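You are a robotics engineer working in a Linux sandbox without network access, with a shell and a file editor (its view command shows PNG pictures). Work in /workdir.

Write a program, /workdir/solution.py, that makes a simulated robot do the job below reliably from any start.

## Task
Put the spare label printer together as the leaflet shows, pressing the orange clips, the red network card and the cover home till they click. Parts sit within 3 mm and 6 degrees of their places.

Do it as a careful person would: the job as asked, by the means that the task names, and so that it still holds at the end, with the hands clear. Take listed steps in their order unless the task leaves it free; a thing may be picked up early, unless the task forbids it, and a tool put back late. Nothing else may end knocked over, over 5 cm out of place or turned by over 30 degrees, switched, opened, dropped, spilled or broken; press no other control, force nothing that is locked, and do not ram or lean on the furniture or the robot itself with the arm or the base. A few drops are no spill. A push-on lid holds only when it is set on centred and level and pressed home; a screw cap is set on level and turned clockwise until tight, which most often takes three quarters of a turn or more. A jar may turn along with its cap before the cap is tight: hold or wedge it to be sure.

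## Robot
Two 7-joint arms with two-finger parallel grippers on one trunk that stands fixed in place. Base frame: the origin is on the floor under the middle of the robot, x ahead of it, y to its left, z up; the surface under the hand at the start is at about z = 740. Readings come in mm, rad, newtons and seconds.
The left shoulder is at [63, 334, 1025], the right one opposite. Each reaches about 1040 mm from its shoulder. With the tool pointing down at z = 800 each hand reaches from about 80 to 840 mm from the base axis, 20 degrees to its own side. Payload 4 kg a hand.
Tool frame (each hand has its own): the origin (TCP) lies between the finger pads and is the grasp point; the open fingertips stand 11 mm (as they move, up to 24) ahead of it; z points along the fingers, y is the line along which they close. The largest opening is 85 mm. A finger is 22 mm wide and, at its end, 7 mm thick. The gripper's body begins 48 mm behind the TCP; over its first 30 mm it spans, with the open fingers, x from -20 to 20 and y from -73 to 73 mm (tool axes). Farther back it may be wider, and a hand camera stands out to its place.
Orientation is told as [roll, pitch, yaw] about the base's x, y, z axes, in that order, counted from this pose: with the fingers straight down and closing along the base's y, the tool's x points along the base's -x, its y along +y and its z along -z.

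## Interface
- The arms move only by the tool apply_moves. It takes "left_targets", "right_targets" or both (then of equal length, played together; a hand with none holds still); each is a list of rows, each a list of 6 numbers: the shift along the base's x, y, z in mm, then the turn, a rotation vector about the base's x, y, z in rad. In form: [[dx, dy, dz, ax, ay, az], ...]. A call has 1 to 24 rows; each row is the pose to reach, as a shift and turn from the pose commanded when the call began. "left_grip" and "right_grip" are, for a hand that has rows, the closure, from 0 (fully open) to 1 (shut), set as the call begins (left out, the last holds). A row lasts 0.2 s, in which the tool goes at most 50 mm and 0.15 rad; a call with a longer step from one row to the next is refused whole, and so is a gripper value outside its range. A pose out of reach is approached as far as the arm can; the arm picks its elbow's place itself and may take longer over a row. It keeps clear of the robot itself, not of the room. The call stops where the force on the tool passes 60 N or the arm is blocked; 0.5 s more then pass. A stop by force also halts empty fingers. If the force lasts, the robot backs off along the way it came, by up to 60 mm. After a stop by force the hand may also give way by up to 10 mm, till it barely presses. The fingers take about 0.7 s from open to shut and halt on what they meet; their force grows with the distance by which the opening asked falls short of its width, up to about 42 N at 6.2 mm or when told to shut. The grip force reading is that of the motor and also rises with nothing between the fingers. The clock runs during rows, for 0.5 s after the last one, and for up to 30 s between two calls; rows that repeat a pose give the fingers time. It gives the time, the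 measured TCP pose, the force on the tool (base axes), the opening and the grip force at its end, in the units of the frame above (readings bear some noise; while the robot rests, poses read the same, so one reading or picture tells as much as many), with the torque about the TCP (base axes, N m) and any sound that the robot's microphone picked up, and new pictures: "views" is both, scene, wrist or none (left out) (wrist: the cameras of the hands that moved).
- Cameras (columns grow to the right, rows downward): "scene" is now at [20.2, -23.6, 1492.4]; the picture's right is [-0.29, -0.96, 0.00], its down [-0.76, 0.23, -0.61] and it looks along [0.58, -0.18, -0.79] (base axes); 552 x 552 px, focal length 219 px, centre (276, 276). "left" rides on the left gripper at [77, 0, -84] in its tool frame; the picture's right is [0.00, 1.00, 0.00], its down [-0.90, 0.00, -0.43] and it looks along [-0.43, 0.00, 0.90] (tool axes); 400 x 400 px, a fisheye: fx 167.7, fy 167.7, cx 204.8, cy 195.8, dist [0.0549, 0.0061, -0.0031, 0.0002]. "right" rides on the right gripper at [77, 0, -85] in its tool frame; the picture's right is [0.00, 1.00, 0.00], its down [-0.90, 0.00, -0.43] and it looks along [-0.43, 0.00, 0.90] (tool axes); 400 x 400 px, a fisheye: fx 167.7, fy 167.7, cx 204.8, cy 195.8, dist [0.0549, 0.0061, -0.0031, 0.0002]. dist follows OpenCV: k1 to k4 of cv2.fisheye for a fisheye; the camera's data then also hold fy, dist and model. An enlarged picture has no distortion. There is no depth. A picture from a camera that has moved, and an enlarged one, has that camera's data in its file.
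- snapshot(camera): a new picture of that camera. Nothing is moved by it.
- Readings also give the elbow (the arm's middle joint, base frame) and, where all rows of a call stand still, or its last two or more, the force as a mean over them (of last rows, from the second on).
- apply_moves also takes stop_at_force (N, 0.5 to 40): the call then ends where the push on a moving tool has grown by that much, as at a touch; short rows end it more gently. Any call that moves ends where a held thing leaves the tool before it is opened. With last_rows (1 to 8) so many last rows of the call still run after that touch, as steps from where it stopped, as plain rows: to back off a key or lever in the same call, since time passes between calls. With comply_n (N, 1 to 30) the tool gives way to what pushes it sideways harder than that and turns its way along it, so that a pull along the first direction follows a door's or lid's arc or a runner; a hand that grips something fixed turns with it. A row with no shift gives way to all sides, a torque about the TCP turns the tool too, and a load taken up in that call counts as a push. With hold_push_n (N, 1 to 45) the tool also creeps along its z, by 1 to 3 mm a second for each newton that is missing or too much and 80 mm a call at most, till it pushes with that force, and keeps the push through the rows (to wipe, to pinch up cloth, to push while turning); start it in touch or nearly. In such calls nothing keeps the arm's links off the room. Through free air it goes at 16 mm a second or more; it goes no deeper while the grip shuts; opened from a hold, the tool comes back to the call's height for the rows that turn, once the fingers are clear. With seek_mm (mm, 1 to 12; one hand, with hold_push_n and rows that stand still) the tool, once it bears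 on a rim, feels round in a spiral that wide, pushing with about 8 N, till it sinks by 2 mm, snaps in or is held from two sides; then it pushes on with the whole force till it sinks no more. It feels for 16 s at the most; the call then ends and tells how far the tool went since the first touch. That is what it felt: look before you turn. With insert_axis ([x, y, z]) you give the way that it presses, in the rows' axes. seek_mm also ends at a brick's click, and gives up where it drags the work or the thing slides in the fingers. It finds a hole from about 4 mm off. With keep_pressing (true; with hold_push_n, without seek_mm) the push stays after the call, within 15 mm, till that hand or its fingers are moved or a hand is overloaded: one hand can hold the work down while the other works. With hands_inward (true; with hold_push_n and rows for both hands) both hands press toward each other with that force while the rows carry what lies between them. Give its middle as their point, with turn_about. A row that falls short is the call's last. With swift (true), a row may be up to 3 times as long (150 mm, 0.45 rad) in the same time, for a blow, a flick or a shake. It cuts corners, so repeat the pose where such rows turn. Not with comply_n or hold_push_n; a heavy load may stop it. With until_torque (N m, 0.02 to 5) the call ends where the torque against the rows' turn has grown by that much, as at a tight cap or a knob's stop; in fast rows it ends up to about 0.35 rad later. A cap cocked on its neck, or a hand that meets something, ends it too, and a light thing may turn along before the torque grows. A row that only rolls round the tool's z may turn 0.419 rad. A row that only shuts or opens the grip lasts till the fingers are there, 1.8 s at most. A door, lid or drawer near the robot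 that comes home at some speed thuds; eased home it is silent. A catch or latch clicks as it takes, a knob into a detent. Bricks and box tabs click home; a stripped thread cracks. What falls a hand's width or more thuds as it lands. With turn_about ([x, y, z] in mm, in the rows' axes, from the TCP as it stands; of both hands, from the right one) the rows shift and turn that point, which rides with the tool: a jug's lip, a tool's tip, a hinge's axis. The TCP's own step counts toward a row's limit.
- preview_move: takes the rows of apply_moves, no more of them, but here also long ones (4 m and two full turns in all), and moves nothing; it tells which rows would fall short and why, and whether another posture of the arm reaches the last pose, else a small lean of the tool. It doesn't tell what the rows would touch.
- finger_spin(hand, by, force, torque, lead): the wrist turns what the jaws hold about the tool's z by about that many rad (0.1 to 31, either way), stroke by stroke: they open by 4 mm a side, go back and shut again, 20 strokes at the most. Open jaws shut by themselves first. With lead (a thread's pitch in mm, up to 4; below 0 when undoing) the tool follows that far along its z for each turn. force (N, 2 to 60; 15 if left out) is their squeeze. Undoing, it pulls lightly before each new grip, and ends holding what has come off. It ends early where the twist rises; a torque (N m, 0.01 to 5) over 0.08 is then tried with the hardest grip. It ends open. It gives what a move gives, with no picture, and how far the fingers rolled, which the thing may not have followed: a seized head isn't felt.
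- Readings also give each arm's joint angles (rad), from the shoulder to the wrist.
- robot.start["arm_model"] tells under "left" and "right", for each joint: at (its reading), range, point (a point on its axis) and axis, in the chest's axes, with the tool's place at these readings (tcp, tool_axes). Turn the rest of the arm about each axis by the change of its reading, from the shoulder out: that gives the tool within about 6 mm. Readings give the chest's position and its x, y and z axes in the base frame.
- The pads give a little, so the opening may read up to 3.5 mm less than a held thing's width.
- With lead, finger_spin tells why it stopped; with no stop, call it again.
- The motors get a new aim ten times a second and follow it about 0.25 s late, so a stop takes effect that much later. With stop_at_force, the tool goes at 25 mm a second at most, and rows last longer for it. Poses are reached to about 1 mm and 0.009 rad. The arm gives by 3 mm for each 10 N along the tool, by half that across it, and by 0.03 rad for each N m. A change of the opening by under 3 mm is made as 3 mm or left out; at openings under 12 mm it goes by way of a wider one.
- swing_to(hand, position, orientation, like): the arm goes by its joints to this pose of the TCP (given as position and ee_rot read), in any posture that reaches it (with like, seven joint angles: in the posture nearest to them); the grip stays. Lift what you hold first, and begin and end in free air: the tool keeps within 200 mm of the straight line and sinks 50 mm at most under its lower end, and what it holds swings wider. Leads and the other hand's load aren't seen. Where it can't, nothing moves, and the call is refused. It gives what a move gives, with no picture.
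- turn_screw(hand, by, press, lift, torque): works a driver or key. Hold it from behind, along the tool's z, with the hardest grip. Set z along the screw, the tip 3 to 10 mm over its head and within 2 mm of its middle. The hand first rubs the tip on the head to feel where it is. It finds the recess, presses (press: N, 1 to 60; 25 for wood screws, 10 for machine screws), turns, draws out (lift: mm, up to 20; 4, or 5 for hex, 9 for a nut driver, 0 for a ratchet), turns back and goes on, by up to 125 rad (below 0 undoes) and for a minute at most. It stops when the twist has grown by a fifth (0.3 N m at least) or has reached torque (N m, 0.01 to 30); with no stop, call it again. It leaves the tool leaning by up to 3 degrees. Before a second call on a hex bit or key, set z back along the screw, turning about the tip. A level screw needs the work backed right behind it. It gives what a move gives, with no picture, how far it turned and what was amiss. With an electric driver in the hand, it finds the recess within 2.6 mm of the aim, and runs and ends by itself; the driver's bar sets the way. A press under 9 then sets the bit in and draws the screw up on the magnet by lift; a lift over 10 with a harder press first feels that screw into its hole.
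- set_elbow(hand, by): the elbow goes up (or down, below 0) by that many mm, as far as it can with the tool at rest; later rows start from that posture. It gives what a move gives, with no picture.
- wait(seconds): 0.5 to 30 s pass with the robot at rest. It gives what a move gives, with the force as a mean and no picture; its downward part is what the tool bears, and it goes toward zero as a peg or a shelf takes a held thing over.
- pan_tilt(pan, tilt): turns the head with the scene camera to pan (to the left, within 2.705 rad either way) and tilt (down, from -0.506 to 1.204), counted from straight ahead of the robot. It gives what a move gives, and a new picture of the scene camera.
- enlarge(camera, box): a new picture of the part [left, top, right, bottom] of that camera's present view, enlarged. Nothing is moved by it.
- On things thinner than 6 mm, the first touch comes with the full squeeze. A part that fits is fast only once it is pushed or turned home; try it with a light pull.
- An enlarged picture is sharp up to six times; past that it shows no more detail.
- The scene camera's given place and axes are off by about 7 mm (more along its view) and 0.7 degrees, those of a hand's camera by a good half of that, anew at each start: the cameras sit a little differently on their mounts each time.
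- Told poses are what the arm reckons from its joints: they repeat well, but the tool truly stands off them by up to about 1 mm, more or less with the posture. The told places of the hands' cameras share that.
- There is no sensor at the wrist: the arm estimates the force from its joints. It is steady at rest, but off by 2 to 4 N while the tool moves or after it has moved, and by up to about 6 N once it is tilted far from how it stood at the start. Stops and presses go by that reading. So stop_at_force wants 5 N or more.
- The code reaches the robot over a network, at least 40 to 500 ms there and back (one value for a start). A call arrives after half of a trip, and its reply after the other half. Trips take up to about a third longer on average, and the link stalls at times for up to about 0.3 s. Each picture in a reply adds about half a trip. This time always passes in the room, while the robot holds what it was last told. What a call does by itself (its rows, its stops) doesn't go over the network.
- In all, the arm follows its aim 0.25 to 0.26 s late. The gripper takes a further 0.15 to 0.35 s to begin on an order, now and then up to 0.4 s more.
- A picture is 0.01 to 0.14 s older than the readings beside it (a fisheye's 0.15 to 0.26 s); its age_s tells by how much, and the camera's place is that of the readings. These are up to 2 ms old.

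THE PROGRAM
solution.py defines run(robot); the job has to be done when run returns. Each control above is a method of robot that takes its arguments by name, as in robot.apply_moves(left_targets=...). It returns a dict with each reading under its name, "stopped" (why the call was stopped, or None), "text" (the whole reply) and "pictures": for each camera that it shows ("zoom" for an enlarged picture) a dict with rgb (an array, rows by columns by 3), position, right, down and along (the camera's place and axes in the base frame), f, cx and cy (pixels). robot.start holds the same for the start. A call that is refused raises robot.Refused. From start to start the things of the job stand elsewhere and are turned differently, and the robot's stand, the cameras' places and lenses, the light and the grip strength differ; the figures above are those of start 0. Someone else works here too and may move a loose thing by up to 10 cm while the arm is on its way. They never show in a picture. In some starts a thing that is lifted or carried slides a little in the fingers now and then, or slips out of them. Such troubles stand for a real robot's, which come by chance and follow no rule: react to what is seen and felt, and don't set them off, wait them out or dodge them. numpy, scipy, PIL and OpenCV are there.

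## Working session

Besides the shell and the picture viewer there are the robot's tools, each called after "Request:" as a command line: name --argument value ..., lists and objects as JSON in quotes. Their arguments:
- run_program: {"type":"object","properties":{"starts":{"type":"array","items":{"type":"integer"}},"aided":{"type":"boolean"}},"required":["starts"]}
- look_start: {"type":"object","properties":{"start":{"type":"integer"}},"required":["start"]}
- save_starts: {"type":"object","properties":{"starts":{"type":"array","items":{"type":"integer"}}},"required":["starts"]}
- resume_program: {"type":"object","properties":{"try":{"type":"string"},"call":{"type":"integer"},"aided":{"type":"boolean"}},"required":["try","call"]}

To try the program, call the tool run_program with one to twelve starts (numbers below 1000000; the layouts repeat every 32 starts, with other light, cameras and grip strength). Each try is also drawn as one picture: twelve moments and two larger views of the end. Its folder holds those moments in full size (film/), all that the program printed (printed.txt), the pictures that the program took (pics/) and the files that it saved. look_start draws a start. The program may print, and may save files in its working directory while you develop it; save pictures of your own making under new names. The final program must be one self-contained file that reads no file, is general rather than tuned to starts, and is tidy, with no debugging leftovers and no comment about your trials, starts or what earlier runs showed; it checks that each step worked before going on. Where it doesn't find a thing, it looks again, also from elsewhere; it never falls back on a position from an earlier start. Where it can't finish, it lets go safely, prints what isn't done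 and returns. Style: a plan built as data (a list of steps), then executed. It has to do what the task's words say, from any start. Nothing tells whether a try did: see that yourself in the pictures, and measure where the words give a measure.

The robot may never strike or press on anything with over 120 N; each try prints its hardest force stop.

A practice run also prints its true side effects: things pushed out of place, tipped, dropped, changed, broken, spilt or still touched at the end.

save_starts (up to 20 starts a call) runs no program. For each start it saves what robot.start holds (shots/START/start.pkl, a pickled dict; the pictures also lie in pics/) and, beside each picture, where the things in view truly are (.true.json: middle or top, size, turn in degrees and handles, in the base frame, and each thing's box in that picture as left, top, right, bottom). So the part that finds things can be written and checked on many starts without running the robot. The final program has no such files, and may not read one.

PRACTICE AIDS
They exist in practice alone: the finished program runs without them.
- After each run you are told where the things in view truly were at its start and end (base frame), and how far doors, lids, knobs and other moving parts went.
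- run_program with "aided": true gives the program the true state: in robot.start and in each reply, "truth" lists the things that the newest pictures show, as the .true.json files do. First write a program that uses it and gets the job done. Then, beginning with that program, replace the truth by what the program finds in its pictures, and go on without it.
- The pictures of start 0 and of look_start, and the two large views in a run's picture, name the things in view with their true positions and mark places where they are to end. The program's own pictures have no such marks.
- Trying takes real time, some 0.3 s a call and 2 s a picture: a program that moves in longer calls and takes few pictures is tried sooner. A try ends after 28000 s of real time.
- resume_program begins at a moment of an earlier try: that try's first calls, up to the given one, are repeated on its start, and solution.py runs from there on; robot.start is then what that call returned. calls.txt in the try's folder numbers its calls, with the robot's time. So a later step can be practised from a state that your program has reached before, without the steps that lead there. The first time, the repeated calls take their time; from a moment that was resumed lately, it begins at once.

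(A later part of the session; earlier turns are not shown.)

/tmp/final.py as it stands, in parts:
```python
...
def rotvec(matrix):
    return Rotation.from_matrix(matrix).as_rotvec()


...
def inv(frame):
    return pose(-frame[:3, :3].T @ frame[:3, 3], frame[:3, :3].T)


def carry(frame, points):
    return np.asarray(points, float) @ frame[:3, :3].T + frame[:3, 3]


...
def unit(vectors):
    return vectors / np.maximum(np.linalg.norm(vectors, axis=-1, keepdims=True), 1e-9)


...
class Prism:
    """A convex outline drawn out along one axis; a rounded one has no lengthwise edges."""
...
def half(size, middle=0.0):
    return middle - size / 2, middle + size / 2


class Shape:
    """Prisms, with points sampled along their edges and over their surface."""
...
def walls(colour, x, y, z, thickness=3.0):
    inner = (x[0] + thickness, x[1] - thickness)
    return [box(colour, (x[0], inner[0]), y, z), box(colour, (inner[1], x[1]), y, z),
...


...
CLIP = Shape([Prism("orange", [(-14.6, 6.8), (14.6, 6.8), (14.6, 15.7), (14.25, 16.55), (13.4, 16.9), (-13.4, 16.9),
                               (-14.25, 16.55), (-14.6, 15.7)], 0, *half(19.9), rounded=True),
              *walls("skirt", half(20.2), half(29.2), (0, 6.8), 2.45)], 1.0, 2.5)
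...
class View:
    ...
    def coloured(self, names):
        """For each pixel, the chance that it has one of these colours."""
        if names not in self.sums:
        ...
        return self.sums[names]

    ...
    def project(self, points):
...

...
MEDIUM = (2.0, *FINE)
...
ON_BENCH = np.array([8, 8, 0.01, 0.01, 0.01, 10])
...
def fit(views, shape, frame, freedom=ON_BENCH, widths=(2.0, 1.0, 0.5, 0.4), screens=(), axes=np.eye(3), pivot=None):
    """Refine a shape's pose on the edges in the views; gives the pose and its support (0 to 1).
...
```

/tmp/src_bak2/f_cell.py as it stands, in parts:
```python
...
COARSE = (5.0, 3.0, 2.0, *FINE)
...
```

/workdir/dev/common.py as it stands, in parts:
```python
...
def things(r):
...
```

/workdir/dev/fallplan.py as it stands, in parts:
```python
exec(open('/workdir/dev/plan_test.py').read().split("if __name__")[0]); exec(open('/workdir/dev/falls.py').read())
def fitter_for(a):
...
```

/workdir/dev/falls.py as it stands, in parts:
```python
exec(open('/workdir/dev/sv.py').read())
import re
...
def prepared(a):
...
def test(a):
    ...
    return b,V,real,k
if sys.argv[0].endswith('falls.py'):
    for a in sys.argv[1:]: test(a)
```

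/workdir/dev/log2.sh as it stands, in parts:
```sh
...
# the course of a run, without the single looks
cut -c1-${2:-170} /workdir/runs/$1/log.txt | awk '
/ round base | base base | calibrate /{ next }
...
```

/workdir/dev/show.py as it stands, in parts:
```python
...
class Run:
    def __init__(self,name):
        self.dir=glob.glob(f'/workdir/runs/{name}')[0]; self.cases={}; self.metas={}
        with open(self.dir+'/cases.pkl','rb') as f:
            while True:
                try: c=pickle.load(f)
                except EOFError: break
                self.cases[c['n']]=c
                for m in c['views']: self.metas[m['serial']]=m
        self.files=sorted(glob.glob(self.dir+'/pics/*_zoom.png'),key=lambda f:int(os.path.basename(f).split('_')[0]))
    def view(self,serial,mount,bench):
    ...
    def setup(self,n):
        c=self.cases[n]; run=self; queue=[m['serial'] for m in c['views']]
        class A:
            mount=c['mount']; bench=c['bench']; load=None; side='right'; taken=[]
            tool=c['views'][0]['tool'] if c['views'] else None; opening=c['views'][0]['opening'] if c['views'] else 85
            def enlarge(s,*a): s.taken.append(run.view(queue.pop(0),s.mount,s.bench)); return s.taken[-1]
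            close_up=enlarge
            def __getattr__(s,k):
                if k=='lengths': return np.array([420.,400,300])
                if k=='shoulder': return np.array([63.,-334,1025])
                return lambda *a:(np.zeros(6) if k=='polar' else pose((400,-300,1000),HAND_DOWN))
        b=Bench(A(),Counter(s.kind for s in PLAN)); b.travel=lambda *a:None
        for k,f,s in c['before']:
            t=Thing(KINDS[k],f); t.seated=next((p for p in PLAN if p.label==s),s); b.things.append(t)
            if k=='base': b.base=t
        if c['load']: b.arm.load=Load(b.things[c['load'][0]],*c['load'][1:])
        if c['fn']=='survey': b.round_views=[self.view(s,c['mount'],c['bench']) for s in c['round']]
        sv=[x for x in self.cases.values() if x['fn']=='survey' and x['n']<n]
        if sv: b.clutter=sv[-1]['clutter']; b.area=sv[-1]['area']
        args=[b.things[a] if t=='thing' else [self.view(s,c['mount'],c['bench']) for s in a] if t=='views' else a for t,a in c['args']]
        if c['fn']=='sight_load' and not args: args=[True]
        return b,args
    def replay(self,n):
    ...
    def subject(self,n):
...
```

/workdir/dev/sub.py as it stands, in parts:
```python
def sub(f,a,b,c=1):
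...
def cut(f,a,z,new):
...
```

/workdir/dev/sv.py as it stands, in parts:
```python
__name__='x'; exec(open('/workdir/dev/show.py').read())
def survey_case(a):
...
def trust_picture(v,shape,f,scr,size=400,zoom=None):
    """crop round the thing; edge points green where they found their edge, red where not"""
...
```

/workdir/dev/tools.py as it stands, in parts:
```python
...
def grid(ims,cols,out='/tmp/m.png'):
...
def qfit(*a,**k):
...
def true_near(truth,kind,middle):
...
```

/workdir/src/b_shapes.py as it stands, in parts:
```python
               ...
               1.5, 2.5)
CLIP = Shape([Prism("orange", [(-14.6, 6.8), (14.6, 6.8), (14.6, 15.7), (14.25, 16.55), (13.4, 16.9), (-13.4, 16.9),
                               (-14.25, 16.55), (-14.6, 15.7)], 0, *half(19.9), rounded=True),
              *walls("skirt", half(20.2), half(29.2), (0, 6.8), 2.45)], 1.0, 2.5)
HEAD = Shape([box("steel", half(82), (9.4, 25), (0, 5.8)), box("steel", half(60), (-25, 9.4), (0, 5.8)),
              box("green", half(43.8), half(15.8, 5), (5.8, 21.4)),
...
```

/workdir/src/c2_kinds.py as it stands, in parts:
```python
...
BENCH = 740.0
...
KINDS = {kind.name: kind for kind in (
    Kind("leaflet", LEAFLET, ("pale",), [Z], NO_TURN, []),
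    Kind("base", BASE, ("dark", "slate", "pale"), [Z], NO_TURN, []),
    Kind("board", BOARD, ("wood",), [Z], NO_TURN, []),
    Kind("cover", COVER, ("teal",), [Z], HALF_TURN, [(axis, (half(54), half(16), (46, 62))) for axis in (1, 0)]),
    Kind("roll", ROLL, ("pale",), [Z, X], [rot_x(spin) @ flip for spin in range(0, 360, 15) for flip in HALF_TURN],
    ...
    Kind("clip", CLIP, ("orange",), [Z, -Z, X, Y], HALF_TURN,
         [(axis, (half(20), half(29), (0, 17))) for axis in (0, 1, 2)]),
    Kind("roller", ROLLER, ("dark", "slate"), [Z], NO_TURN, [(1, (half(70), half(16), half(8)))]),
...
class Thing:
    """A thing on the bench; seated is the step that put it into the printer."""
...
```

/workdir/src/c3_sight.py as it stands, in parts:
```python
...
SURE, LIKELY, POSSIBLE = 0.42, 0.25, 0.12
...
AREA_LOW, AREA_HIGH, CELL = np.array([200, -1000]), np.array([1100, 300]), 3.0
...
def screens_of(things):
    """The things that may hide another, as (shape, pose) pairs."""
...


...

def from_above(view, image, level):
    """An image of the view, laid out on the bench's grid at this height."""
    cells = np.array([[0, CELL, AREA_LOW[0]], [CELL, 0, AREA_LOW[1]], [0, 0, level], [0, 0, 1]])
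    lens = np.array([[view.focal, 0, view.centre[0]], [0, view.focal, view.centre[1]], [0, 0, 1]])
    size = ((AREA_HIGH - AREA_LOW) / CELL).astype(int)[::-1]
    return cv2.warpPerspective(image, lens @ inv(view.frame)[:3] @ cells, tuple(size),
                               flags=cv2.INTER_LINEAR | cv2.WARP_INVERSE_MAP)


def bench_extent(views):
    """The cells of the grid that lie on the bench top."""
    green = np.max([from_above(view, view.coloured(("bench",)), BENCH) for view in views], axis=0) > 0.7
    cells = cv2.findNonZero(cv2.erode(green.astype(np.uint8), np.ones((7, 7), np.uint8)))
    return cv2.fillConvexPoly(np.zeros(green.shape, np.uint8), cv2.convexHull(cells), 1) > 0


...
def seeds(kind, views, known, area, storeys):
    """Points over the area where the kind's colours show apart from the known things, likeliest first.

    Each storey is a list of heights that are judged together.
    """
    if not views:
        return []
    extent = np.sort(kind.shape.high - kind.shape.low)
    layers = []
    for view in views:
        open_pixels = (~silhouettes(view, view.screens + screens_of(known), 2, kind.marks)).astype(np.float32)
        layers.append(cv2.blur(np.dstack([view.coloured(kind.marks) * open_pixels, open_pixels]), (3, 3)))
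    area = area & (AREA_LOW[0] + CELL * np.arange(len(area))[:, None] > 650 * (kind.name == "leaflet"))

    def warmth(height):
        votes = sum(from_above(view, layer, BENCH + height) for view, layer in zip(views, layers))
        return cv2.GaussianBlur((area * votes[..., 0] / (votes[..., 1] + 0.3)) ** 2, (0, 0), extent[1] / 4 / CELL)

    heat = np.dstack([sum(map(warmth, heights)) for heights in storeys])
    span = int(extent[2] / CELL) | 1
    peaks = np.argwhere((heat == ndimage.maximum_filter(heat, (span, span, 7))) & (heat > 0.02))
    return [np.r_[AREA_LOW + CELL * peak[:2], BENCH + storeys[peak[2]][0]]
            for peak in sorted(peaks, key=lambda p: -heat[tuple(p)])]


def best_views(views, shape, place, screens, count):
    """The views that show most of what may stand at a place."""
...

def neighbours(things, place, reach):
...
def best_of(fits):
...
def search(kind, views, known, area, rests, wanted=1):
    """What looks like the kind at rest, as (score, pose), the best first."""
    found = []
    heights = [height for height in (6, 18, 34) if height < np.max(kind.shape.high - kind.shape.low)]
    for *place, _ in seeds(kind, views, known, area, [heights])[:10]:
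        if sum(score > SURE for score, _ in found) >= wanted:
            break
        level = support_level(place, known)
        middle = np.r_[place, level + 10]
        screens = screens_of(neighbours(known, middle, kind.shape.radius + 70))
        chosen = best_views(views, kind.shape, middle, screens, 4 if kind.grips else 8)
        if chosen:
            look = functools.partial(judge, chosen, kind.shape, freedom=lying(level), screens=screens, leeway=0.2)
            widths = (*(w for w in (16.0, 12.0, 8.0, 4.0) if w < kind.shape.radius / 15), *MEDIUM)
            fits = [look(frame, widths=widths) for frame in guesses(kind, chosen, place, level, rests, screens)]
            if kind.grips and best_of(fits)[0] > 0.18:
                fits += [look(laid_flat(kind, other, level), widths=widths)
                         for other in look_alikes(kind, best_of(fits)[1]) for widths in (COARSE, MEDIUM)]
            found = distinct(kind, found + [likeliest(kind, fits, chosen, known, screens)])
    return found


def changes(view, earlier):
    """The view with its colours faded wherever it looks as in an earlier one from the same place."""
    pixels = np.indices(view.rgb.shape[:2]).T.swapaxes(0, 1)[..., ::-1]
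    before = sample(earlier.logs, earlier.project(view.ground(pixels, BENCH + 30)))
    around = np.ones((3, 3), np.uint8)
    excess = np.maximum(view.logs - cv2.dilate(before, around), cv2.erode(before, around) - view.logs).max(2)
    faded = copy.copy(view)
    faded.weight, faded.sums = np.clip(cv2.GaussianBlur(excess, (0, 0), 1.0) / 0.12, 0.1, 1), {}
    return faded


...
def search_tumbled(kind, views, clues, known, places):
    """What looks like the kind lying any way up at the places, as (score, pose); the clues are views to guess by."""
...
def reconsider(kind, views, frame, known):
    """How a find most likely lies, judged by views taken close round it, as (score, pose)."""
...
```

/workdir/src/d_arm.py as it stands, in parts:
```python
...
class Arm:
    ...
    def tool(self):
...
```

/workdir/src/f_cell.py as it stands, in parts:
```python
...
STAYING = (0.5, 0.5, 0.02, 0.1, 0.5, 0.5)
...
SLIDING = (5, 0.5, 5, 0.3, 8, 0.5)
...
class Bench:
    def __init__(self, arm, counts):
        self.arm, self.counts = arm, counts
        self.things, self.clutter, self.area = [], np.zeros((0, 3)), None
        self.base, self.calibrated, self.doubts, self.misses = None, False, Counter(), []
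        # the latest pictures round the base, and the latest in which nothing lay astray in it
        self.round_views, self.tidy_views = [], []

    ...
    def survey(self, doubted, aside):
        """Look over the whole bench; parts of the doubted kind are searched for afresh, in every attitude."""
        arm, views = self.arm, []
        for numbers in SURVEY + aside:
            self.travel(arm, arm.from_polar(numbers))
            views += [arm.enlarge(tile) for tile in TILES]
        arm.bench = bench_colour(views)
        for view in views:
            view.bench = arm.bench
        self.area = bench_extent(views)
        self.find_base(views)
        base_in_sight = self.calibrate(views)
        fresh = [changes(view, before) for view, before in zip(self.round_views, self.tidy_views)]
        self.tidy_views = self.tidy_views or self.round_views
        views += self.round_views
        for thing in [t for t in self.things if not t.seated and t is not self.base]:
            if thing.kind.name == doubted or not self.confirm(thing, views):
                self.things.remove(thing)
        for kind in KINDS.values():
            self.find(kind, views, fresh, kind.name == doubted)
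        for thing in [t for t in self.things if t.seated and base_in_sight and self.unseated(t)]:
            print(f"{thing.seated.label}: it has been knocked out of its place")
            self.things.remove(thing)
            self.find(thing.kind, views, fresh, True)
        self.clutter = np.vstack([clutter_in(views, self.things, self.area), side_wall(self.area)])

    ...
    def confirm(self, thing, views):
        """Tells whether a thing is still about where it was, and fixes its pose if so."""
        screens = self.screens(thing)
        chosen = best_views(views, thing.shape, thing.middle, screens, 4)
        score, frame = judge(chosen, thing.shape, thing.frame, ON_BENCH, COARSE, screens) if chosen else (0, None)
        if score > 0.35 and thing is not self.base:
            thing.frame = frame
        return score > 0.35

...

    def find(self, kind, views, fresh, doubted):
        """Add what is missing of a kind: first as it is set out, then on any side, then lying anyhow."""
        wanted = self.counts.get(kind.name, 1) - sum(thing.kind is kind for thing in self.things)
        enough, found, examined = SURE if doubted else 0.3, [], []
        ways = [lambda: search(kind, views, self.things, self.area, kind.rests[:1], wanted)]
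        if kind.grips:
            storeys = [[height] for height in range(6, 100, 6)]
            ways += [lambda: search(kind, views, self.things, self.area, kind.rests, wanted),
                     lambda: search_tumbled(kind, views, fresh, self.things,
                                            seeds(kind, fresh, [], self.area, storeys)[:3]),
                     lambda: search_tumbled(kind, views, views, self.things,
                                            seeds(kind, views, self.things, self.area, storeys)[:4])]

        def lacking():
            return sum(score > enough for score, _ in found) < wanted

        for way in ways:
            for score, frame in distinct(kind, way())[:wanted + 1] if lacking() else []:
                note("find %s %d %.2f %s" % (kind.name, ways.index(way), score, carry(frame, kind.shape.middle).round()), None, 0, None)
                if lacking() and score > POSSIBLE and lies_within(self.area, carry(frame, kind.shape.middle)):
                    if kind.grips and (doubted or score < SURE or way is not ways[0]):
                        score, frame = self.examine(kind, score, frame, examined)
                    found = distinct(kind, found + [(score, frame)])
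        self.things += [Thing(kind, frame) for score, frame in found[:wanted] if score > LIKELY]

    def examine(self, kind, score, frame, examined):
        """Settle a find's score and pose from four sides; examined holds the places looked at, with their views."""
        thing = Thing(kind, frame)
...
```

```bash
cd /workdir; export OMP_NUM_THREADS=1 OPENBLAS_NUM_THREADS=1; cat > /tmp/b.py <<'E'
__name__='x'; exec(open('/workdir/dev/show.py').read())
import re
rec=[]
_j=judge
def judge(views,shape,frame,freedom,widths,*a,**k):
    s,f=_j(views,shape,frame,freedom,widths,*a,**k); rec.append((tuple(freedom),s,f,k.get('axes'))); return s,f
for d in sorted(glob.glob('/workdir/runs/0[23]*_start*')):
    if not os.path.exists(d+'/cases.pkl') or os.path.basename(d)[:3] not in ('022','029','030'): continue
    lines=open(d+'/log.txt').read().split('\n')
    r=Run(os.path.basename(d))
    for l in lines:
        m=re.match(r'\s+(\d+) in clip 0.00 d \[(.*?)\]',l)
        if not m: continue
        n=int(m.group(1))-1; z=float(m.group(2).split(',')[2])
        if r.cases[n]['fn']!='sight_load': continue
        rec.clear(); b,args,_=r.replay(n); c=r.cases[n]; f=c['after'][r.subject(n)][1]; tool=c['views'][0]['tool']
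        s,g=best_of((s,g) for fr,s,g,_ in rec if fr==SLIDING); k=best_of((s,g) for fr,s,g,_ in rec if fr==STAYING)[0]
        R=tool[:3,:3]; t=true_near(c['views'][0]['truth'],'clip',carry(f,CLIP.middle))
        print(os.path.basename(d)[2:],n,'z',z,'w',round(c['load'][2]),f'{k:.2f} {s:.2f}','slid',np.round(R.T@(carry(g,CLIP.middle)-carry(f,CLIP.middle)),1),np.round(np.degrees(R.T@rotvec(g[:3,:3]@f[:3,:3].T)),1),'true',t and np.round(R.T@(t['centre']-carry(f,CLIP.middle)),1),t and t.get('tilt'))
E
python3 /tmp/b.py 2>&1 | sed 's/  */ /g'
```

```text
2_start10 15 z 1.4 w 20 0.73 0.86 slid [-1.5 -0. 2.4] [ 0. -0.2 0.1] true [-0.6 -0.7 0.5] 1
2_start10 23 z 0.5 w 20 0.80 0.86 slid [-0.9 -0.1 1.5] [ 0. -0.1 -0.1] true [ 0.8 -0.7 0.3] 0
2_start11 15 z 0.9 w 20 0.75 0.87 slid [-1.3 0.1 2.4] [-0. -3. 0.1] true [-1.4 0.6 0. ] 0
2_start11 23 z 0.7 w 20 0.79 0.87 slid [-1.1 0.1 1.7] [-0. -0.1 -0.2] true [-2. 0.2 0.4] 0
2_start12 15 z 0.6 w 20 0.77 0.87 slid [-1.4 0.1 2.1] [-0. -2.1 0.1] true [-0.5 1.6 -0.1] 0
2_start12 23 z 5.6 w 20 0.73 0.88 slid [-1.2 0.1 2.3] [-0. -1.5 0.1] true [-0.2 1.4 0.1] 0
2_start12 27 z 5.1 w 20 0.74 0.88 slid [-1.6 0.1 2.4] [-0. -1.6 -0.1] true [-0.4 1.3 0.5] 1
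2_start13 15 z 0.8 w 29 0.72 0.88 slid [-2.2 -0.6 3.1] [-0. 3.8 0. ] true [-0.9 -0. -0.2] 0
2_start13 23 z 0.3 w 20 0.77 0.85 slid [-1.1 -0. 1.7] [ 0. -0.1 -0.1] true [-0.1 -0.8 -0.1] 0
2_start14 15 z 0.7 w 20 0.73 0.80 slid [-1.2 0.3 2.2] [ 0. -2.7 -0.4] true [-0.3 0.2 -0.3] 0
2_start14 23 z 1.0 w 20 0.75 0.87 slid [-1.3 -0. 2.1] [ 0. -0.4 0.1] true [-0.2 -0.4 0.8] 0
2_start4 15 z 0.8 w 20 0.77 0.86 slid [-1. 0.1 1.8] [-0. -0.1 0. ] true [-1.1 0.6 -0. ] 0
2_start4 23 z 0.7 w 20 0.80 0.88 slid [-0.9 0.1 1.6] [-0. -0.1 0. ] true [-0.1 0.9 -0.2] 0
9_start15 18 z 2.1 w 20 0.80 0.81 slid [ 0.5 0.1 -0.9] [ 0. 1.1 -0.1] true [ 1. -0.5 -3. ] 1
9_start15 26 z 2.3 w 20 0.83 0.83 slid [-0.1 0. 0.2] [ 0. 0.4 -0.1] true [ 1. -0.6 -1.8] 1
9_start32 15 z 0.1 w 20 0.82 0.86 slid [-0.7 0. 1.1] [ 0. -0.2 -0.1] true [-0.3 -0.9 -0.6] 0
9_start32 23 z 0.1 w 20 0.78 0.84 slid [-0.9 -0.1 1.7] [ 0. -3.6 0. ] true [-0. -1.6 -0.5] 1
9_start33 18 z 0.6 w 20 0.68 0.75 slid [-1.1 0.1 1.9] [-0. -0.4 0. ] true [0.3 0.7 0.3] 1
9_start33 26 z 2.3 w 20 0.77 0.78 slid [ 0. -0. -0.] [-0. 0. 0.] true [ 0.8 0.6 -1.8] 0
9_start34 15 z 4.8 w 29 0.75 0.85 slid [-1.8 0.3 2.2] [-0. 4.4 -0.1] true [ 1.1 1.8 -0.2] 1
9_start34 19 z 4.8 w 29 0.72 0.85 slid [-1.7 0.4 2.5] [ 0. -0.8 -0.1] true [0.9 2.1 0.1] 1
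9_start34 27 z 1.2 w 29 0.69 0.83 slid [-1.8 0.4 2.5] [-0. 3.8 -0. ] true [0.9 2.5 0.4] 0
9_start8 15 z 0.8 w 29 0.64 0.78 slid [-1.9 0.3 2.9] [-0. 2.7 0.1] true [-1.3 1.4 0.6] 0
9_start8 23 z 0.6 w 20 0.79 0.87 slid [-1.1 0.1 1.6] [-0. -0.8 0.1] true [-0.2 0.4 -0.2] 1
9_start9 15 z 1.0 w 20 0.76 0.85 slid [-1. -0.1 1.7] [ 0. -0.1 -0. ] true [-0.7 -0.6 -0.3] 0
9_start9 23 z 0.7 w 20 0.76 0.86 slid [-1.1 -0.1 1.9] [ 0. -0.7 -0.1] true [-0.9 -0.7 0.3] 1
0_start43 15 z 0.7 w 20 0.78 0.86 slid [-1. 0.1 1.7] [-0. -0.1 0.1] true [-0.7 1. 0.2] 0
0_start43 23 z 0.6 w 20 0.77 0.88 slid [-1.2 0.1 2. ] [-0. -0.1 0. ] true [-0.3 0.9 -0.4] 0
0_start44 15 z 0.8 w 20 0.74 0.84 slid [-1.3 0.1 2. ] [-0. -2.3 -0.1] true [-0.8 0.8 0.1] 0
0_start44 23 z 1.1 w 20 0.74 0.85 slid [-1.2 0.1 2. ] [-0. -0.5 0.1] true [-0.4 1.1 0.5] 0
0_start45 15 z 5.0 w 29 0.73 0.82 slid [-1.9 0.4 2.7] [-0. -0.4 -0. ] true [-0.1 1.3 0.4] 0
0_start45 19 z 4.5 w 29 0.72 0.82 slid [-1.9 0.4 2.6] [ 0. -0.6 -0. ] true [-0.2 0.5 0.5] 0
0_start45 31 z 3.1 w 20 0.75 0.82 slid [-1. 0. 1.6] [ 0. -0.1 -0.2] true [ 0.2 -0.9 -0.6] 0
0_start45 35 z 3.1 w 20 0.79 0.82 slid [-0.7 0. 1. ] [ 0. -0.2 -0.1] true [ 0.4 -0.3 -0.7] 0
0_start47 15 z 0.7 w 20 0.77 0.83 slid [-0.9 0.1 1.5] [-0. -0.1 -0.1] true [-0.4 0.4 -0.1] 0
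0_start47 23 z 0.5 w 20 0.81 0.85 slid [-1. 0.1 1.4] [ 0. -0.7 -0. ] true [-0.1 -0.2 0.3] 0
0_start72 15 z 0.9 w 29 0.64 0.78 slid [-1.8 -0.4 2.9] [ 0. 2.1 -0. ] true [-0.9 -0.3 0.4] 0
0_start72 23 z 1.2 w 20 0.76 0.83 slid [-1.6 -0.4 2.5] [-0. -0.3 0.3] true [-0.8 -0.5 -0. ] 0
```

```bash
cd /workdir; export OMP_NUM_THREADS=1 OPENBLAS_NUM_THREADS=1; cat > /tmp/b.py <<'E'
__name__='x'; exec(open('/workdir/dev/show.py').read())
import re,collections
out=collections.defaultdict(list); ims=[]
for d in sorted(glob.glob('/workdir/runs/0[23]*_start*')):
    if not os.path.exists(d+'/cases.pkl') or os.path.basename(d)[:3] not in ('022','029','030'): continue
    lines=open(d+'/log.txt').read().split('\n')
    r=Run(os.path.basename(d))
    for l in lines:
        m=re.match(r'\s+(\d+) in (\w+) 0.00 d \[(.*?)\]',l)
        if not m: continue
        n=int(m.group(1))-1; z=float(m.group(3).split(',')[2]); kind=m.group(2)
        if r.cases[n]['fn']!='sight_load': continue
        c=r.cases[n]; f=c['after'][r.subject(n)][1]; v=r.view(c['views'][0]['serial'],c['mount'],c['bench']); sh=KINDS[kind].shape
        ray=unit(carry(f,sh.middle)-v.eye); a=unit(np.cross(ray,v.tool[:3,1])); axes=np.c_[a,np.cross(ray,a),ray]
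        g,s=fit([v],sh,f,(1,1,6,.1,.1,.1),MEDIUM,[],axes=axes)
        out[kind,round(c['load'][2]/3)*3].append(np.r_[axes.T@(g-f)[:3,3],z])
        if kind=='clip' and ('start45' in d or 'start12' in d): ims.append(trust_picture(v,sh,f,[],400,zoom=(300/np.ptp(v.project(carry(f,sh.corners)),axis=0).max())))
for k,x in out.items(): x=np.array(x); print(k,len(x),np.round(np.median(x,0),2),np.round(x.std(0),2))
grid(ims[:6],3)
E
python3 /tmp/b.py 2>&1 | sed 's/  */ /g'
```

```text
Traceback (most recent call last):
 File "/tmp/b.py", line 17, in <module>
 if kind=='clip' and ('start45' in d or 'start12' in d): ims.append(trust_picture(v,sh,f,[],400,zoom=(300/np.ptp(v.project(carry(f,sh.corners)),axis=0).max())))
 ^^^^^^^^^^^^^
NameError: name 'trust_picture' is not defined
```

View /tmp/m.png

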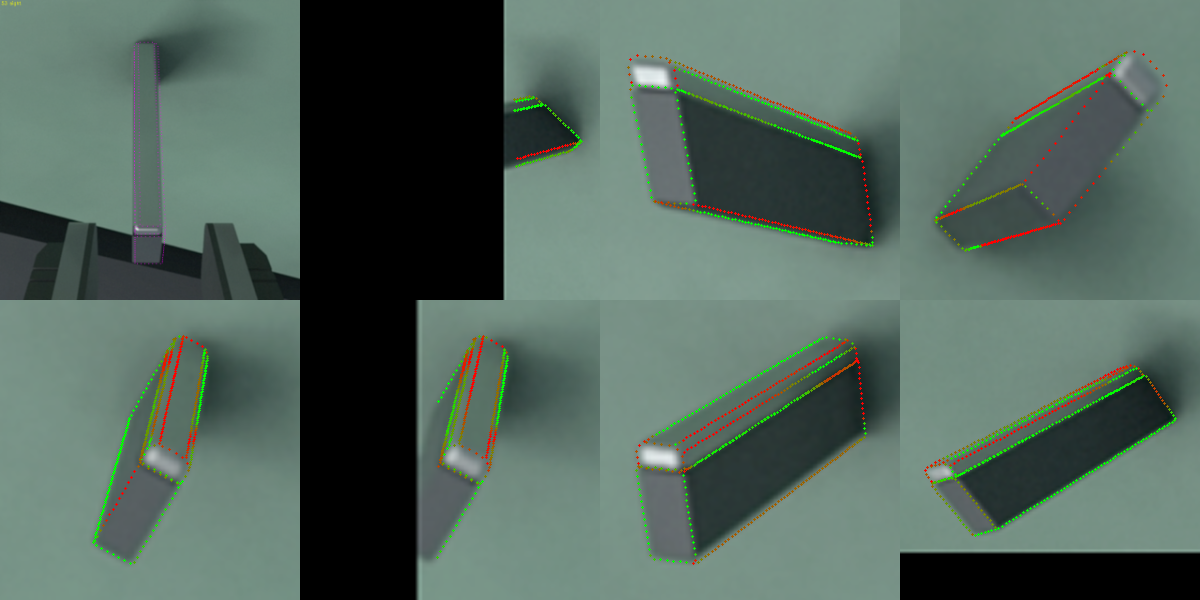

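```bash
cd /workdir; export OMP_NUM_THREADS=1 OPENBLAS_NUM_THREADS=1; sed -i "1s/.*/exec(open('\/workdir\/dev\/sv.py').read())/" /tmp/b.py; python3 /tmp/b.py 2>&1 | sed 's/  */ /g'
```

```text
('roller', 15) 17 [-0.01 -0. 0.24 -0.3 ] [0.07 0.01 0.23 0.65]
('clip', 21) 30 [-0.13 -0.03 1.99 0.75] [0.08 0.09 0.79 1.32]
('head', 15) 17 [-0.24 -0.03 0.98 0.4 ] [0.14 0.07 0.47 0.62]
('bar', 9) 16 [-0.09 -0. 0.2 0.15] [0.14 0.01 0.53 0.58]
('roll', 51) 15 [-0.03 -0.01 0.18 -0.1 ] [0.07 0.03 0.36 0.34]
('guide', 60) 32 [ 0.1 -0. 0.85 0.45] [0.16 0.08 0.99 0.41]
('card', 36) 19 [-0.01 -0. 0.49 4.2 ] [0.25 0.08 0.85 3.99]
('battery', 51) 16 [-0.02 -0.11 1.06 0.6 ] [0.04 0.14 0.46 0.44]
('cover', 15) 14 [-0. 0. 0.09 1.4 ] [0.08 0.02 0.19 0.38]
('clip', 30) 8 [-0.14 -0.37 3.46 2.85] [0.09 0.42 0.27 1.93]
('cover', 54) 2 [-0.07 -0.03 0.16 1.6 ] [0.05 0.02 0.1 0.4 ]
```

View /tmp/m.png

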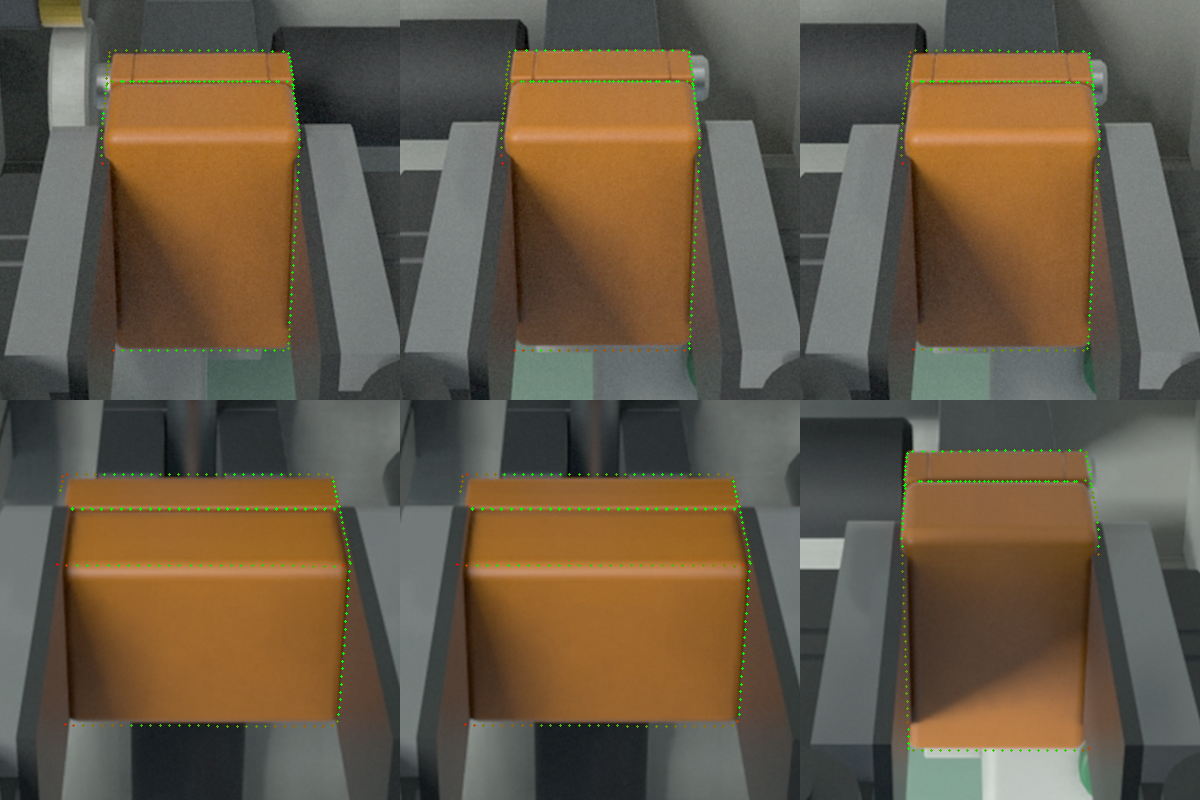

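```bash
cd /workdir; export OMP_NUM_THREADS=1 OPENBLAS_NUM_THREADS=1; cat > /tmp/c.py <<'E'
exec(open('/workdir/dev/sv.py').read())
import re
def build(P):
    L,W,H,S,r,l,w=(P[k] for k in 'LWHSrlw')
    return [Prism("orange", [(-L, S), (L, S), (L, H-r), (L-0.3*r, H-0.3*r), (L-r, H), (-L+r, H), (-L+0.3*r, H-0.3*r), (-L, H-r)], 0, -W, W, rounded=True),
            *walls("skirt", (-w,w), (-l,l), (0, S), 2.45)]
P=dict(L=14.6,W=9.95,H=16.9,S=6.8,r=1.2,l=14.6,w=10.1)
A,B=[],[]
for d in sorted(glob.glob('/workdir/runs/0[23]*_start*')):
    if not os.path.exists(d+'/cases.pkl') or os.path.basename(d)[:3] not in ('029','030'): continue
    r=Run(os.path.basename(d))
    for n,c in r.cases.items():
        if c['fn']=='sight' and c['before'][r.subject(n)][0]=='clip' and not c['error'] and c['args'][1][1]:
            f=c['after'][r.subject(n)][1]
            V=[r.view(s,c['mount'],c['bench']) for s in c['args'][1][1]+[c['views'][0]['serial']]]
            A.append(dict(views=V,F=f,M=c['mount'],fprior=np.array([2,2,.1,.01,.01,2])))
            e=r.cases[n+1]
            if e['fn']=='sight_load':
                B.append(dict(views=[r.view(e['views'][0]['serial'],e['mount'],e['bench'])],F=e['after'][r.subject(n+1)][1],M=e['mount'],fprior=np.array([1,1,.1,.3,.3,.5])))
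print(len(A),len(B))
for sets in (A[::2],B[::2]):
    qfit(build,P,list('LWHSlw'),sets,mount_prior=(0.1,0.03),pvs=(0.1,0.03),step=1.0)
E
python3 /tmp/c.py 2>&1 | sed 's/  */ /g'
```

```text
23 23
['0.3 support 0.829', 'L=14.48, W=9.84, H=16.45, S=6.65, l=14.55, w=9.86']
['0.3 support 0.88', 'L=14.69, W=9.61, H=16.13, S=6.35, l=14.69, w=9.91']
```

```bash
cd /workdir; export OMP_NUM_THREADS=1 OPENBLAS_NUM_THREADS=1; cp -r src /tmp/src_bak4; cat dev/sub.py; python3 - <<'E'
import re
p='/workdir/src/b_shapes.py'; s=open(p).read()
a=s.index('CLIP = Shape('); b=s.index('HEAD = Shape(')
s=s[:a]+'''CLIP = Shape([Prism("orange", [(-14.5, 6.5), (14.5, 6.5), (14.5, 15.1), (14.15, 15.95), (13.3, 16.3), (-13.3, 16.3),
                               (-14.15, 15.95), (-14.5, 15.1)], 0, *half(19.3), rounded=True),
              *walls("skirt", half(19.7), half(29), (0, 6.5), 2.3)], 1.0, 2.5)
'''+s[b:]
open(p,'w').write(s)
p='/workdir/src/c2_kinds.py'; s=open(p).read()
s=s.replace('(half(20), half(29), (0, 17))','(half(20), half(29), (0, 16.3))'); open(p,'w').write(s)
E
cat > /tmp/b.py <<'E'
exec(open('/workdir/dev/sv.py').read())
import re,collections
out=collections.defaultdict(list); ims=[]
for d in sorted(glob.glob('/workdir/runs/0[23]*_start*')):
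    if not os.path.exists(d+'/cases.pkl') or os.path.basename(d)[:3] not in ('022','029','030'): continue
    lines=open(d+'/log.txt').read().split('\n')
    r=Run(os.path.basename(d))
    for l in lines:
        m=re.match(r'\s+(\d+) in (clip) 0.00 d \[(.*?)\]',l)
        if not m: continue
        n=int(m.group(1))-1; z=float(m.group(3).split(',')[2]); kind=m.group(2)
        if r.cases[n]['fn']!='sight_load': continue
        c=r.cases[n]; f0=c['after'][r.subject(n)][1]; b,_,_=r.replay(n); f=b.things[r.subject(n)].frame; v=r.view(c['views'][0]['serial'],c['mount'],c['bench']); sh=KINDS[kind].shape
        ray=unit(carry(f,sh.middle)-v.eye); a=unit(np.cross(ray,v.tool[:3,1])); axes=np.c_[a,np.cross(ray,a),ray]
        g,s=fit([v],sh,f,(1,1,6,.1,.1,.1),MEDIUM,[],axes=axes)
        out[kind,round(c['load'][2]/3)*3].append(np.r_[axes.T@(g-f)[:3,3],s])
        B=[x for k,x,_ in c['after'] if k=='base'][0]
        if z>1.5: print(d[-11:],n,z,np.round(B[:3,:3].T@(f-f0)[:3,3],2))
for k,x in out.items(): x=np.array(x); print(k,len(x),np.round(np.median(x,0),2),np.round(x.std(0),2))
E
python3 /tmp/b.py
```

```text
def sub(f,a,b,c=1):
    s=open('/workdir/src/'+f).read(); assert a in s,(f,a); open('/workdir/src/'+f,'w').write(s.replace(a,b,c))
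def cut(f,a,z,new):
    s=open('/workdir/src/'+f).read(); i=s.index(a); j=s.index(z,i) if z else len(s); open('/workdir/src/'+f,'w').write(s[:i]+new+s[j:])
022_start12 23 5.6 [ 0.28  0.02 -0.  ]
022_start12 27 5.1 [ 0.29 -0.1   0.  ]
029_start15 18 2.1 [-0.2   0.25 -0.  ]
029_start15 26 2.3 [-0.19 -0.11  0.  ]
029_start33 26 2.3 [ 0.18 -0.07  0.  ]
029_start34 15 4.8 [0.35 0.2  0.  ]
029_start34 19 4.8 [0.04 0.17 0.  ]
030_start45 15 5.0 [0.12 0.22 0.  ]
030_start45 19 4.5 [0.12 0.21 0.  ]
030_start45 31 3.1 [-0.17 -0.13  0.  ]
030_start45 35 3.1 [-0.16 -0.14  0.  ]
('clip', 21) 30 [ 0.02 -0.   -0.23  0.89] [0.07 0.03 0.82 0.02]
('clip', 30) 8 [0.   0.01 0.05 0.87] [0.02 0.2  0.31 0.04]
```

```bash
cd /workdir; for k in roller head bar roll guide card battery cover; do echo -n "$k: "; grep -h " in $k \| seek $k " runs/029_*/log.txt runs/022_*/log.txt runs/030_*/log.txt | tr -d '[],' | awk '{printf "%s%s ", ($2=="seek"?"S":""), $8}'; echo; done; grep -l "seek" runs/0{22,29,30}_*/log.txt
```

```text
roller: -1.2 -0.3 -0.1 0.3 0.0 -0.3 1.8 -0.7 -0.3 0.1 -0.3 -0.8 -1.2 -0.1 -0.4 -0.3 -0.0 
head: -0.2 0.2 0.4 0.4 -0.1 0.0 0.2 0.8 -1.0 0.5 0.4 -0.7 1.7 0.1 1.0 0.5 1.0 
bar: 0.1 -0.2 -1.7 0.8 0.2 0.1 -0.2 0.2 0.4 -0.4 0.1 -0.0 1.1 0.4 0.2 0.4 
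roll: 0.5 0.0 -0.3 -0.2 0.1 -0.1 -0.4 -0.2 -0.4 -0.1 0.7 0.2 0.5 0.1 -0.4 
guide: 0.7 0.9 0.7 -0.1 0.5 0.7 0.7 1.1 0.5 0.7 -0.5 0.9 0.9 0.4 -0.0 0.0 0.5 0.9 0.3 0.2 0.2 -0.2 0.1 0.6 -0.1 0.9 0.2 0.3 0.4 -0.5 0.7 0.1 
card: 4.2 3.1 4.3 5.3 4.8 3.4 6.3 4.0 14.6 3.3 4.8 3.1 4.2 14.6 3.5 2.7 3.4 15.1 4.8 
battery: 0.9 -0.2 0.7 0.9 0.4 0.1 0.7 0.5 0.5 0.3 1.5 -0.4 0.6 0.8 0.6 0.8 
cover: 2.0 1.4 1.3 1.6 1.7 1.2 1.1 2.2 1.1 1.5 1.2 1.9 1.4 1.2 2.3 1.1 
runs/022_start12/log.txt
runs/029_start34/log.txt
runs/030_start45/log.txt
```

```bash
cd /workdir; for f in $(grep -l " in card 0.00 d \[[^]]*, 1[0-9]\.[0-9]\]" runs/0{22,29,30}_*/log.txt); do echo $f; grep -A13 "network card direct" $f | grep -v sight | cut -c1-110; done
```

```text
runs/022_start12/log.txt
network card direct right 2.1 36.0 (54, 46)
   80 load 0.60 0.70 0.73 card 0.70 d [-0.1, -0.3, 1.1] a [-0.0, -0.8, -0.1]
   81 load 0.66 0.68 0.69 card 0.66 d [0.2, -0.1, -0.0] a [-0.0, -0.2, -0.0]
   82 base base 0.68 d [-0.3, -0.0, 0.1] a [-0.0, -0.0, 0.1]
   83 load 0.62 0.62 0.64 card 0.62 d [0.1, -0.2, -0.0] a [-0.0, -0.2, -0.0]
   84 base base 0.59 d [0.4, 0.3, 0.0] a [-0.0, 0.0, 0.0]
   84 in card 0.00 d [0.9, 0.3, 14.6] a [-0.1, 0.4, 0.3]
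   85 load 0.68 0.68 0.70 card 0.68 d [-0.0, 0.1, 0.0] a [-0.0, 0.1, -0.0]
   86 base base 0.69 d [-0.2, -0.1, 0.0] a [-0.0, 0.0, -0.0]
   87 load 0.60 0.61 0.62 card 0.60 d [0.0, 0.0, -0.0] a [-0.0, -0.0, -0.0]
   88 base base 0.60 d [0.4, 0.1, -0.0] a [-0.0, 0.0, 0.0]
   88 in card 0.00 d [0.9, -0.0, 3.3] a [0.0, -0.3, -0.0]
runs/030_start43/log.txt
network card direct right 2.1 36.0 (54, 46)
   76 load 0.63 0.76 0.78 card 0.76 d [-0.1, -0.8, 1.8] a [-0.0, -0.7, -0.1]
   77 load 0.80 0.81 0.82 card 0.80 d [0.5, 0.4, 0.0] a [-0.0, 0.1, 0.0]
   78 base base 0.66 d [-0.1, -0.1, -0.1] a [0.0, -0.0, 0.0]
   79 load 0.79 0.78 0.82 card 0.79 d [-0.2, 0.0, 0.0] a [-0.0, -0.0, 0.1]
   80 base base 0.61 d [0.4, -0.1, -0.1] a [0.0, -0.0, -0.0]
   80 in card 0.00 d [-0.1, -0.6, 14.6] a [-0.1, -0.0, -0.1]
   81 load 0.81 0.82 0.83 card 0.81 d [0.1, 0.0, 0.0] a [-0.0, 0.0, -0.0]
   82 base base 0.66 d [-0.2, 0.0, -0.1] a [0.0, -0.0, 0.0]
   83 load 0.81 0.80 0.82 card 0.81 d [-0.1, -0.2, 0.0] a [-0.0, -0.0, 0.0]
   84 base base 0.59 d [0.3, -0.3, -0.1] a [0.0, -0.0, -0.0]
   84 in card 0.00 d [-0.5, 0.3, 3.5] a [-0.1, 0.1, 0.1]
runs/030_start72/log.txt
network card direct right 2.1 36.0 (54, 46)
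   72 load 0.61 0.74 0.76 card 0.74 d [-0.1, -0.1, 1.3] a [-0.0, -0.8, -0.1]
   73 load 0.69 0.69 0.70 card 0.69 d [0.4, -0.2, 0.0] a [-0.0, -0.0, -0.0]
   74 base base 0.63 d [-0.0, 0.1, 0.0] a [-0.0, 0.0, 0.1]
   75 load 0.65 0.66 0.66 card 0.65 d [0.2, -0.0, -0.0] a [-0.0, -0.1, -0.0]
   76 base base 0.55 d [0.5, 0.0, -0.0] a [0.0, 0.0, -0.0]
   76 in card 0.00 d [-0.3, 0.4, 15.1] a [0.1, -0.2, -0.0]
   77 load 0.70 0.69 0.71 card 0.70 d [-0.1, -0.0, -0.0] a [-0.0, -0.1, 0.0]
   78 base base 0.64 d [-0.3, 0.2, 0.0] a [-0.0, -0.0, -0.0]
   79 load 0.65 0.64 0.65 card 0.65 d [-0.2, 0.0, -0.0] a [-0.0, -0.1, -0.0]
   80 base base 0.55 d [0.1, -0.3, 0.0] a [0.0, 0.0, 0.0]
   80 in card 0.00 d [-1.2, 0.2, 4.8] a [-0.1, 0.0, 0.3]
```

```bash
cd /workdir; export OMP_NUM_THREADS=1 OPENBLAS_NUM_THREADS=1; cat dev/det.py dev/par.sh; python3 - <<'E'
exec(open('/workdir/dev/sub.py').read())
cut('c3_sight.py','def from_above(','def bench_extent(','''def grid_lens(view, level):
    """The matrix that takes cells of the bench's grid, raised to this height, to pixels of the view."""
    cells = np.array([[0, CELL, AREA_LOW[0]], [CELL, 0, AREA_LOW[1]], [0, 0, level], [0, 0, 1]])
    lens = np.array([[view.focal, 0, view.centre[0]], [0, view.focal, view.centre[1]], [0, 0, 1]])
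    return lens @ inv(view.frame)[:3] @ cells


def from_above(view, image, level):
    """An image of the view, laid out on the bench's grid at this height."""
    size = ((AREA_HIGH - AREA_LOW) / CELL).astype(int)[::-1]
    return cv2.warpPerspective(image, grid_lens(view, level), tuple(size),
                               flags=cv2.INTER_LINEAR | cv2.WARP_INVERSE_MAP)


''')
sub('c3_sight.py','''        layers.append(cv2.blur(np.dstack([view.coloured(kind.marks)''','''        if kind.grips:
            open_pixels *= cv2.warpPerspective(area.astype(np.uint8), grid_lens(view, BENCH), open_pixels.shape[::-1])
        layers.append(cv2.blur(np.dstack([view.coloured(kind.marks)''')
sub('c3_sight.py','[heights])[:10]:','[heights])[:14]:')
sub('c3_sight.py','''def changes(view, earlier):''','''def recall(kind, views, known, frames):
    """How well the views show the kind about each of these poses, as (score, pose)."""
    found = []
    for frame in frames:
        middle = carry(frame, kind.shape.middle)
        screens = screens_of(neighbours(known, middle, kind.shape.radius + 70))
        chosen = best_views(views, kind.shape, middle, screens, 4)
        found.append(judge(chosen, kind.shape, frame, ON_BENCH, COARSE, screens) if chosen else (0, frame))
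    return found


def changes(view, earlier):''')
cut('f_cell.py','''        screens = self.screens(thing)
        chosen = best_views(views, thing.shape, thing.middle, screens, 4)''','''        if score > 0.35 and thing is not self.base''','''        (score, frame), = recall(thing.kind, views, [t for t in self.things if t is not thing], [thing.frame])
''')
sub('f_cell.py','''                self.things.remove(thing)
        for kind in KINDS''','''                self.things.remove(thing)
                self.last_seen[thing.kind.name].append(thing.frame)
        for kind in KINDS''')
sub('f_cell.py','''        # the latest pictures round the base''','''        # by kind, where the things that are now missing were seen last
        self.last_seen = {name: [] for name in KINDS}
        # the latest pictures round the base''')
cut('f_cell.py','    def find(self, kind','        def lacking():','''    def find(self, kind, views, fresh, doubted):
        """Add what is missing of a kind: where it was seen last, as it is set out, on any side, or lying anyhow."""
        wanted = self.counts.get(kind.name, 1) - sum(thing.kind is kind for thing in self.things)
        enough, found, examined = SURE if doubted else 0.3, [], []
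        as_set_out = functools.partial(search, kind, views, self.things, self.area, kind.rests[:1], wanted)
        ways = [as_set_out]
        if kind.grips:
            storeys = [[height] for height in range(6, 100, 6)]
            ways = [lambda: recall(kind, views, self.things, self.last_seen[kind.name]), as_set_out,
                    lambda: search(kind, views, self.things, self.area, kind.rests, wanted),
                    lambda: search_tumbled(kind, views, fresh, self.things,
                                           seeds(kind, fresh, [], self.area, storeys)[:3]),
                    lambda: search_tumbled(kind, views, views, self.things,
                                           seeds(kind, views, self.things, self.area, storeys)[:6])]

''')
sub('f_cell.py','way is not ways[0]','way is not as_set_out')
sub('f_cell.py','''        self.things += [Thing(kind, frame) for score, frame in found[:wanted] if score > LIKELY]
''','''        self.things += [Thing(kind, frame) for score, frame in found[:wanted] if score > LIKELY]
        if not lacking():
            self.last_seen[kind.name] = []
''')
E
cat > /tmp/a.py <<'E'
exec(open('/workdir/dev/falls.py').read().split("if sys.argv")[0])
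r=Run('030_start45'); f=r.cases[53]['before'][r.subject(53)][1]
b,V,ref,real,k=prepared('030_start45.54.bar')
print(np.round(seeds(k,V,b.things,b.area,[[6,18,34]])[:14]).tolist())
print(np.round(seeds(k,V,b.things,b.area,[[h] for h in range(6,100,6)])[:14]).tolist())
print(recall(k,V,b.things,[f])[0][0], reconsider(k,best_views(V,k.shape,carry(f,k.shape.middle),[],4),f,b.things)[0])
for a in ('030_start45.54.bar','030_start45.55.bar','030_start45.48.bar'): test(a)
E
python3 /tmp/a.py
```

```text
exec(open('dev/tools.py').read())
def err(kind,F,G):
    if kind.name=='roller': return np.linalg.norm(F[:3,3]-G[:3,3]),np.degrees(np.arccos(np.clip(F[:3,0]@G[:3,0],-1,1)))
    return np.linalg.norm(carry(F,kind.shape.middle)-carry(G,kind.shape.middle)),min(gap(F@pose(rotation=t),G)[1] for t in kind.turns)
for s in map(int,sys.argv[1:]):
    t0=time.time()
    V=dataset(s,'s*'); b=bench_colour(V)
    for v in V: v.bench=b
    A=bench_extent(V); T=fitted(s); known=[]; line=[]
    for kind in KINDS.values():
        n=2 if kind.name in('clip','guide') else 1; t1=time.time()
        found=search(kind,V,known,A,kind.rests[:1],n)
        for k,(sc,F) in enumerate(found):
            e=min([err(kind,F,G) for m,sh,G in T if m==kind.name]+[(999,0)])
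            if k<n and sc>LIKELY: known.append(Thing(kind,F)); line.append(f'{kind.name} {sc:.2f}'+(f' !!{e[0]:.0f}/{e[1]:.0f}' if e[0]>2.5 or e[1]>4 else ''))
            elif k<=n: line[-1]+=f' ({sc:.2f})'
    print(s,round(time.time()-t0),'s',', '.join(line),flush=True)
#!/bin/bash
# par.sh script args...: the arguments shared out over two processes
export OMP_NUM_THREADS=1 OPENBLAS_NUM_THREADS=1; s=$1; shift; a=(); b=(); i=0
for x in "$@"; do if (( i++ % 2 )); then b+=("$x"); else a+=("$x"); fi; done
python3 $s "${a[@]}" > /tmp/pa 2>&1 & python3 $s "${b[@]}" > /tmp/pb 2>&1; wait; cat /tmp/pa /tmp/pb | sort -s -k1,1V
[[575.0, 131.0, 746.0], [518.0, 131.0, 746.0], [575.0, 71.0, 746.0], [521.0, 71.0, 746.0], [350.0, -16.0, 746.0], [710.0, -568.0, 746.0], [404.0, -556.0, 746.0], [827.0, 278.0, 746.0], [941.0, -592.0, 746.0], [200.0, -22.0, 746.0], [200.0, -277.0, 746.0], [752.0, 137.0, 746.0], [671.0, -865.0, 746.0], [713.0, -361.0, 746.0]]
[[350.0, -10.0, 824.0], [575.0, 131.0, 752.0], [521.0, 131.0, 752.0], [521.0, 71.0, 752.0], [575.0, 71.0, 752.0], [833.0, 281.0, 746.0], [716.0, -568.0, 746.0], [602.0, -598.0, 746.0], [200.0, -25.0, 746.0], [404.0, -556.0, 746.0], [947.0, -595.0, 746.0], [245.0, -217.0, 824.0], [257.0, -340.0, 836.0], [536.0, 83.0, 836.0]]
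0.3519485462144294 0.37406780164892706
030_start45.54.bar 106s 10 ok [349, -9, 784] e 1.3 tilt 90/90
030_start45.55.bar 95s 9 ok [349, -9, 784] e 1.5 tilt 90/90
030_start45.48.bar 11s 4 ok [336, -277, 745] e 0.9 tilt 90/90
```

```bash
cd /workdir; dev/par.sh dev/falls.py $(cat dev/falls.txt) 2>&1 | cut -c1-170
```

```text
020_start1.77.card 5s 3 ok [489, 60, 746] e 0.1 tilt 90/90
020_start1.101.battery 6s 2 ok [570, -494, 768] e 0.4 tilt 0/0
021_start8.5.roller 44s 8 ok [612, -253, 785] e 0.9 tilt 119/30
021_start8.17.clip 9s 4 ok [522, -436, 748] e 0.6 tilt 0/0 | ok [526, -351, 748] e 0.9 tilt 0/0
021_start8.33.clip 5s 2 ok [418, -413, 750] e 0.4 tilt 90/90
021_start8.51.head 137s 9 ok [650, -451, 757] e 1.0 tilt 127/126
021_start8.68.bar 47s 7 ok [643, -392, 788] e 0.9 tilt 78/80
021_start8.69.bar 36s 5 ok [643, -392, 788] e 1.0 tilt 78/80
021_start9.5.roller 15s 3 ok [553, -160, 775] e 1.2 tilt 73/17
021_start9.17.clip 19s 5 ok [462, -574, 748] e 0.3 tilt 0/0 | MISS [502, -280, 760] e 3.7 tilt 0/23
021_start9.26.clip 84s 11 MISS [502, -280, 760] e 4.7 tilt 0/17
021_start9.51.bar 24s 5 ok [407, -317, 745] e 0.7 tilt 90/90
021_start9.64.roll 20s 6 ok [638, -265, 793] e 1.0 tilt 37/53
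021_start9.80.guide 17s 6 ok [480, -102, 748] e 0.4 tilt 90/90 | ok [889, -24, 767] e 1.2 tilt 0/1
021_start9.128.guide 69s 10 ok [618, -353, 803] e 1.3 tilt 0/0 | ok [889, -24, 767] e 1.5 tilt 0/0
021_start9.156.card 79s 10 ok [629, -235, 796] e 0.6 tilt 3/3
```

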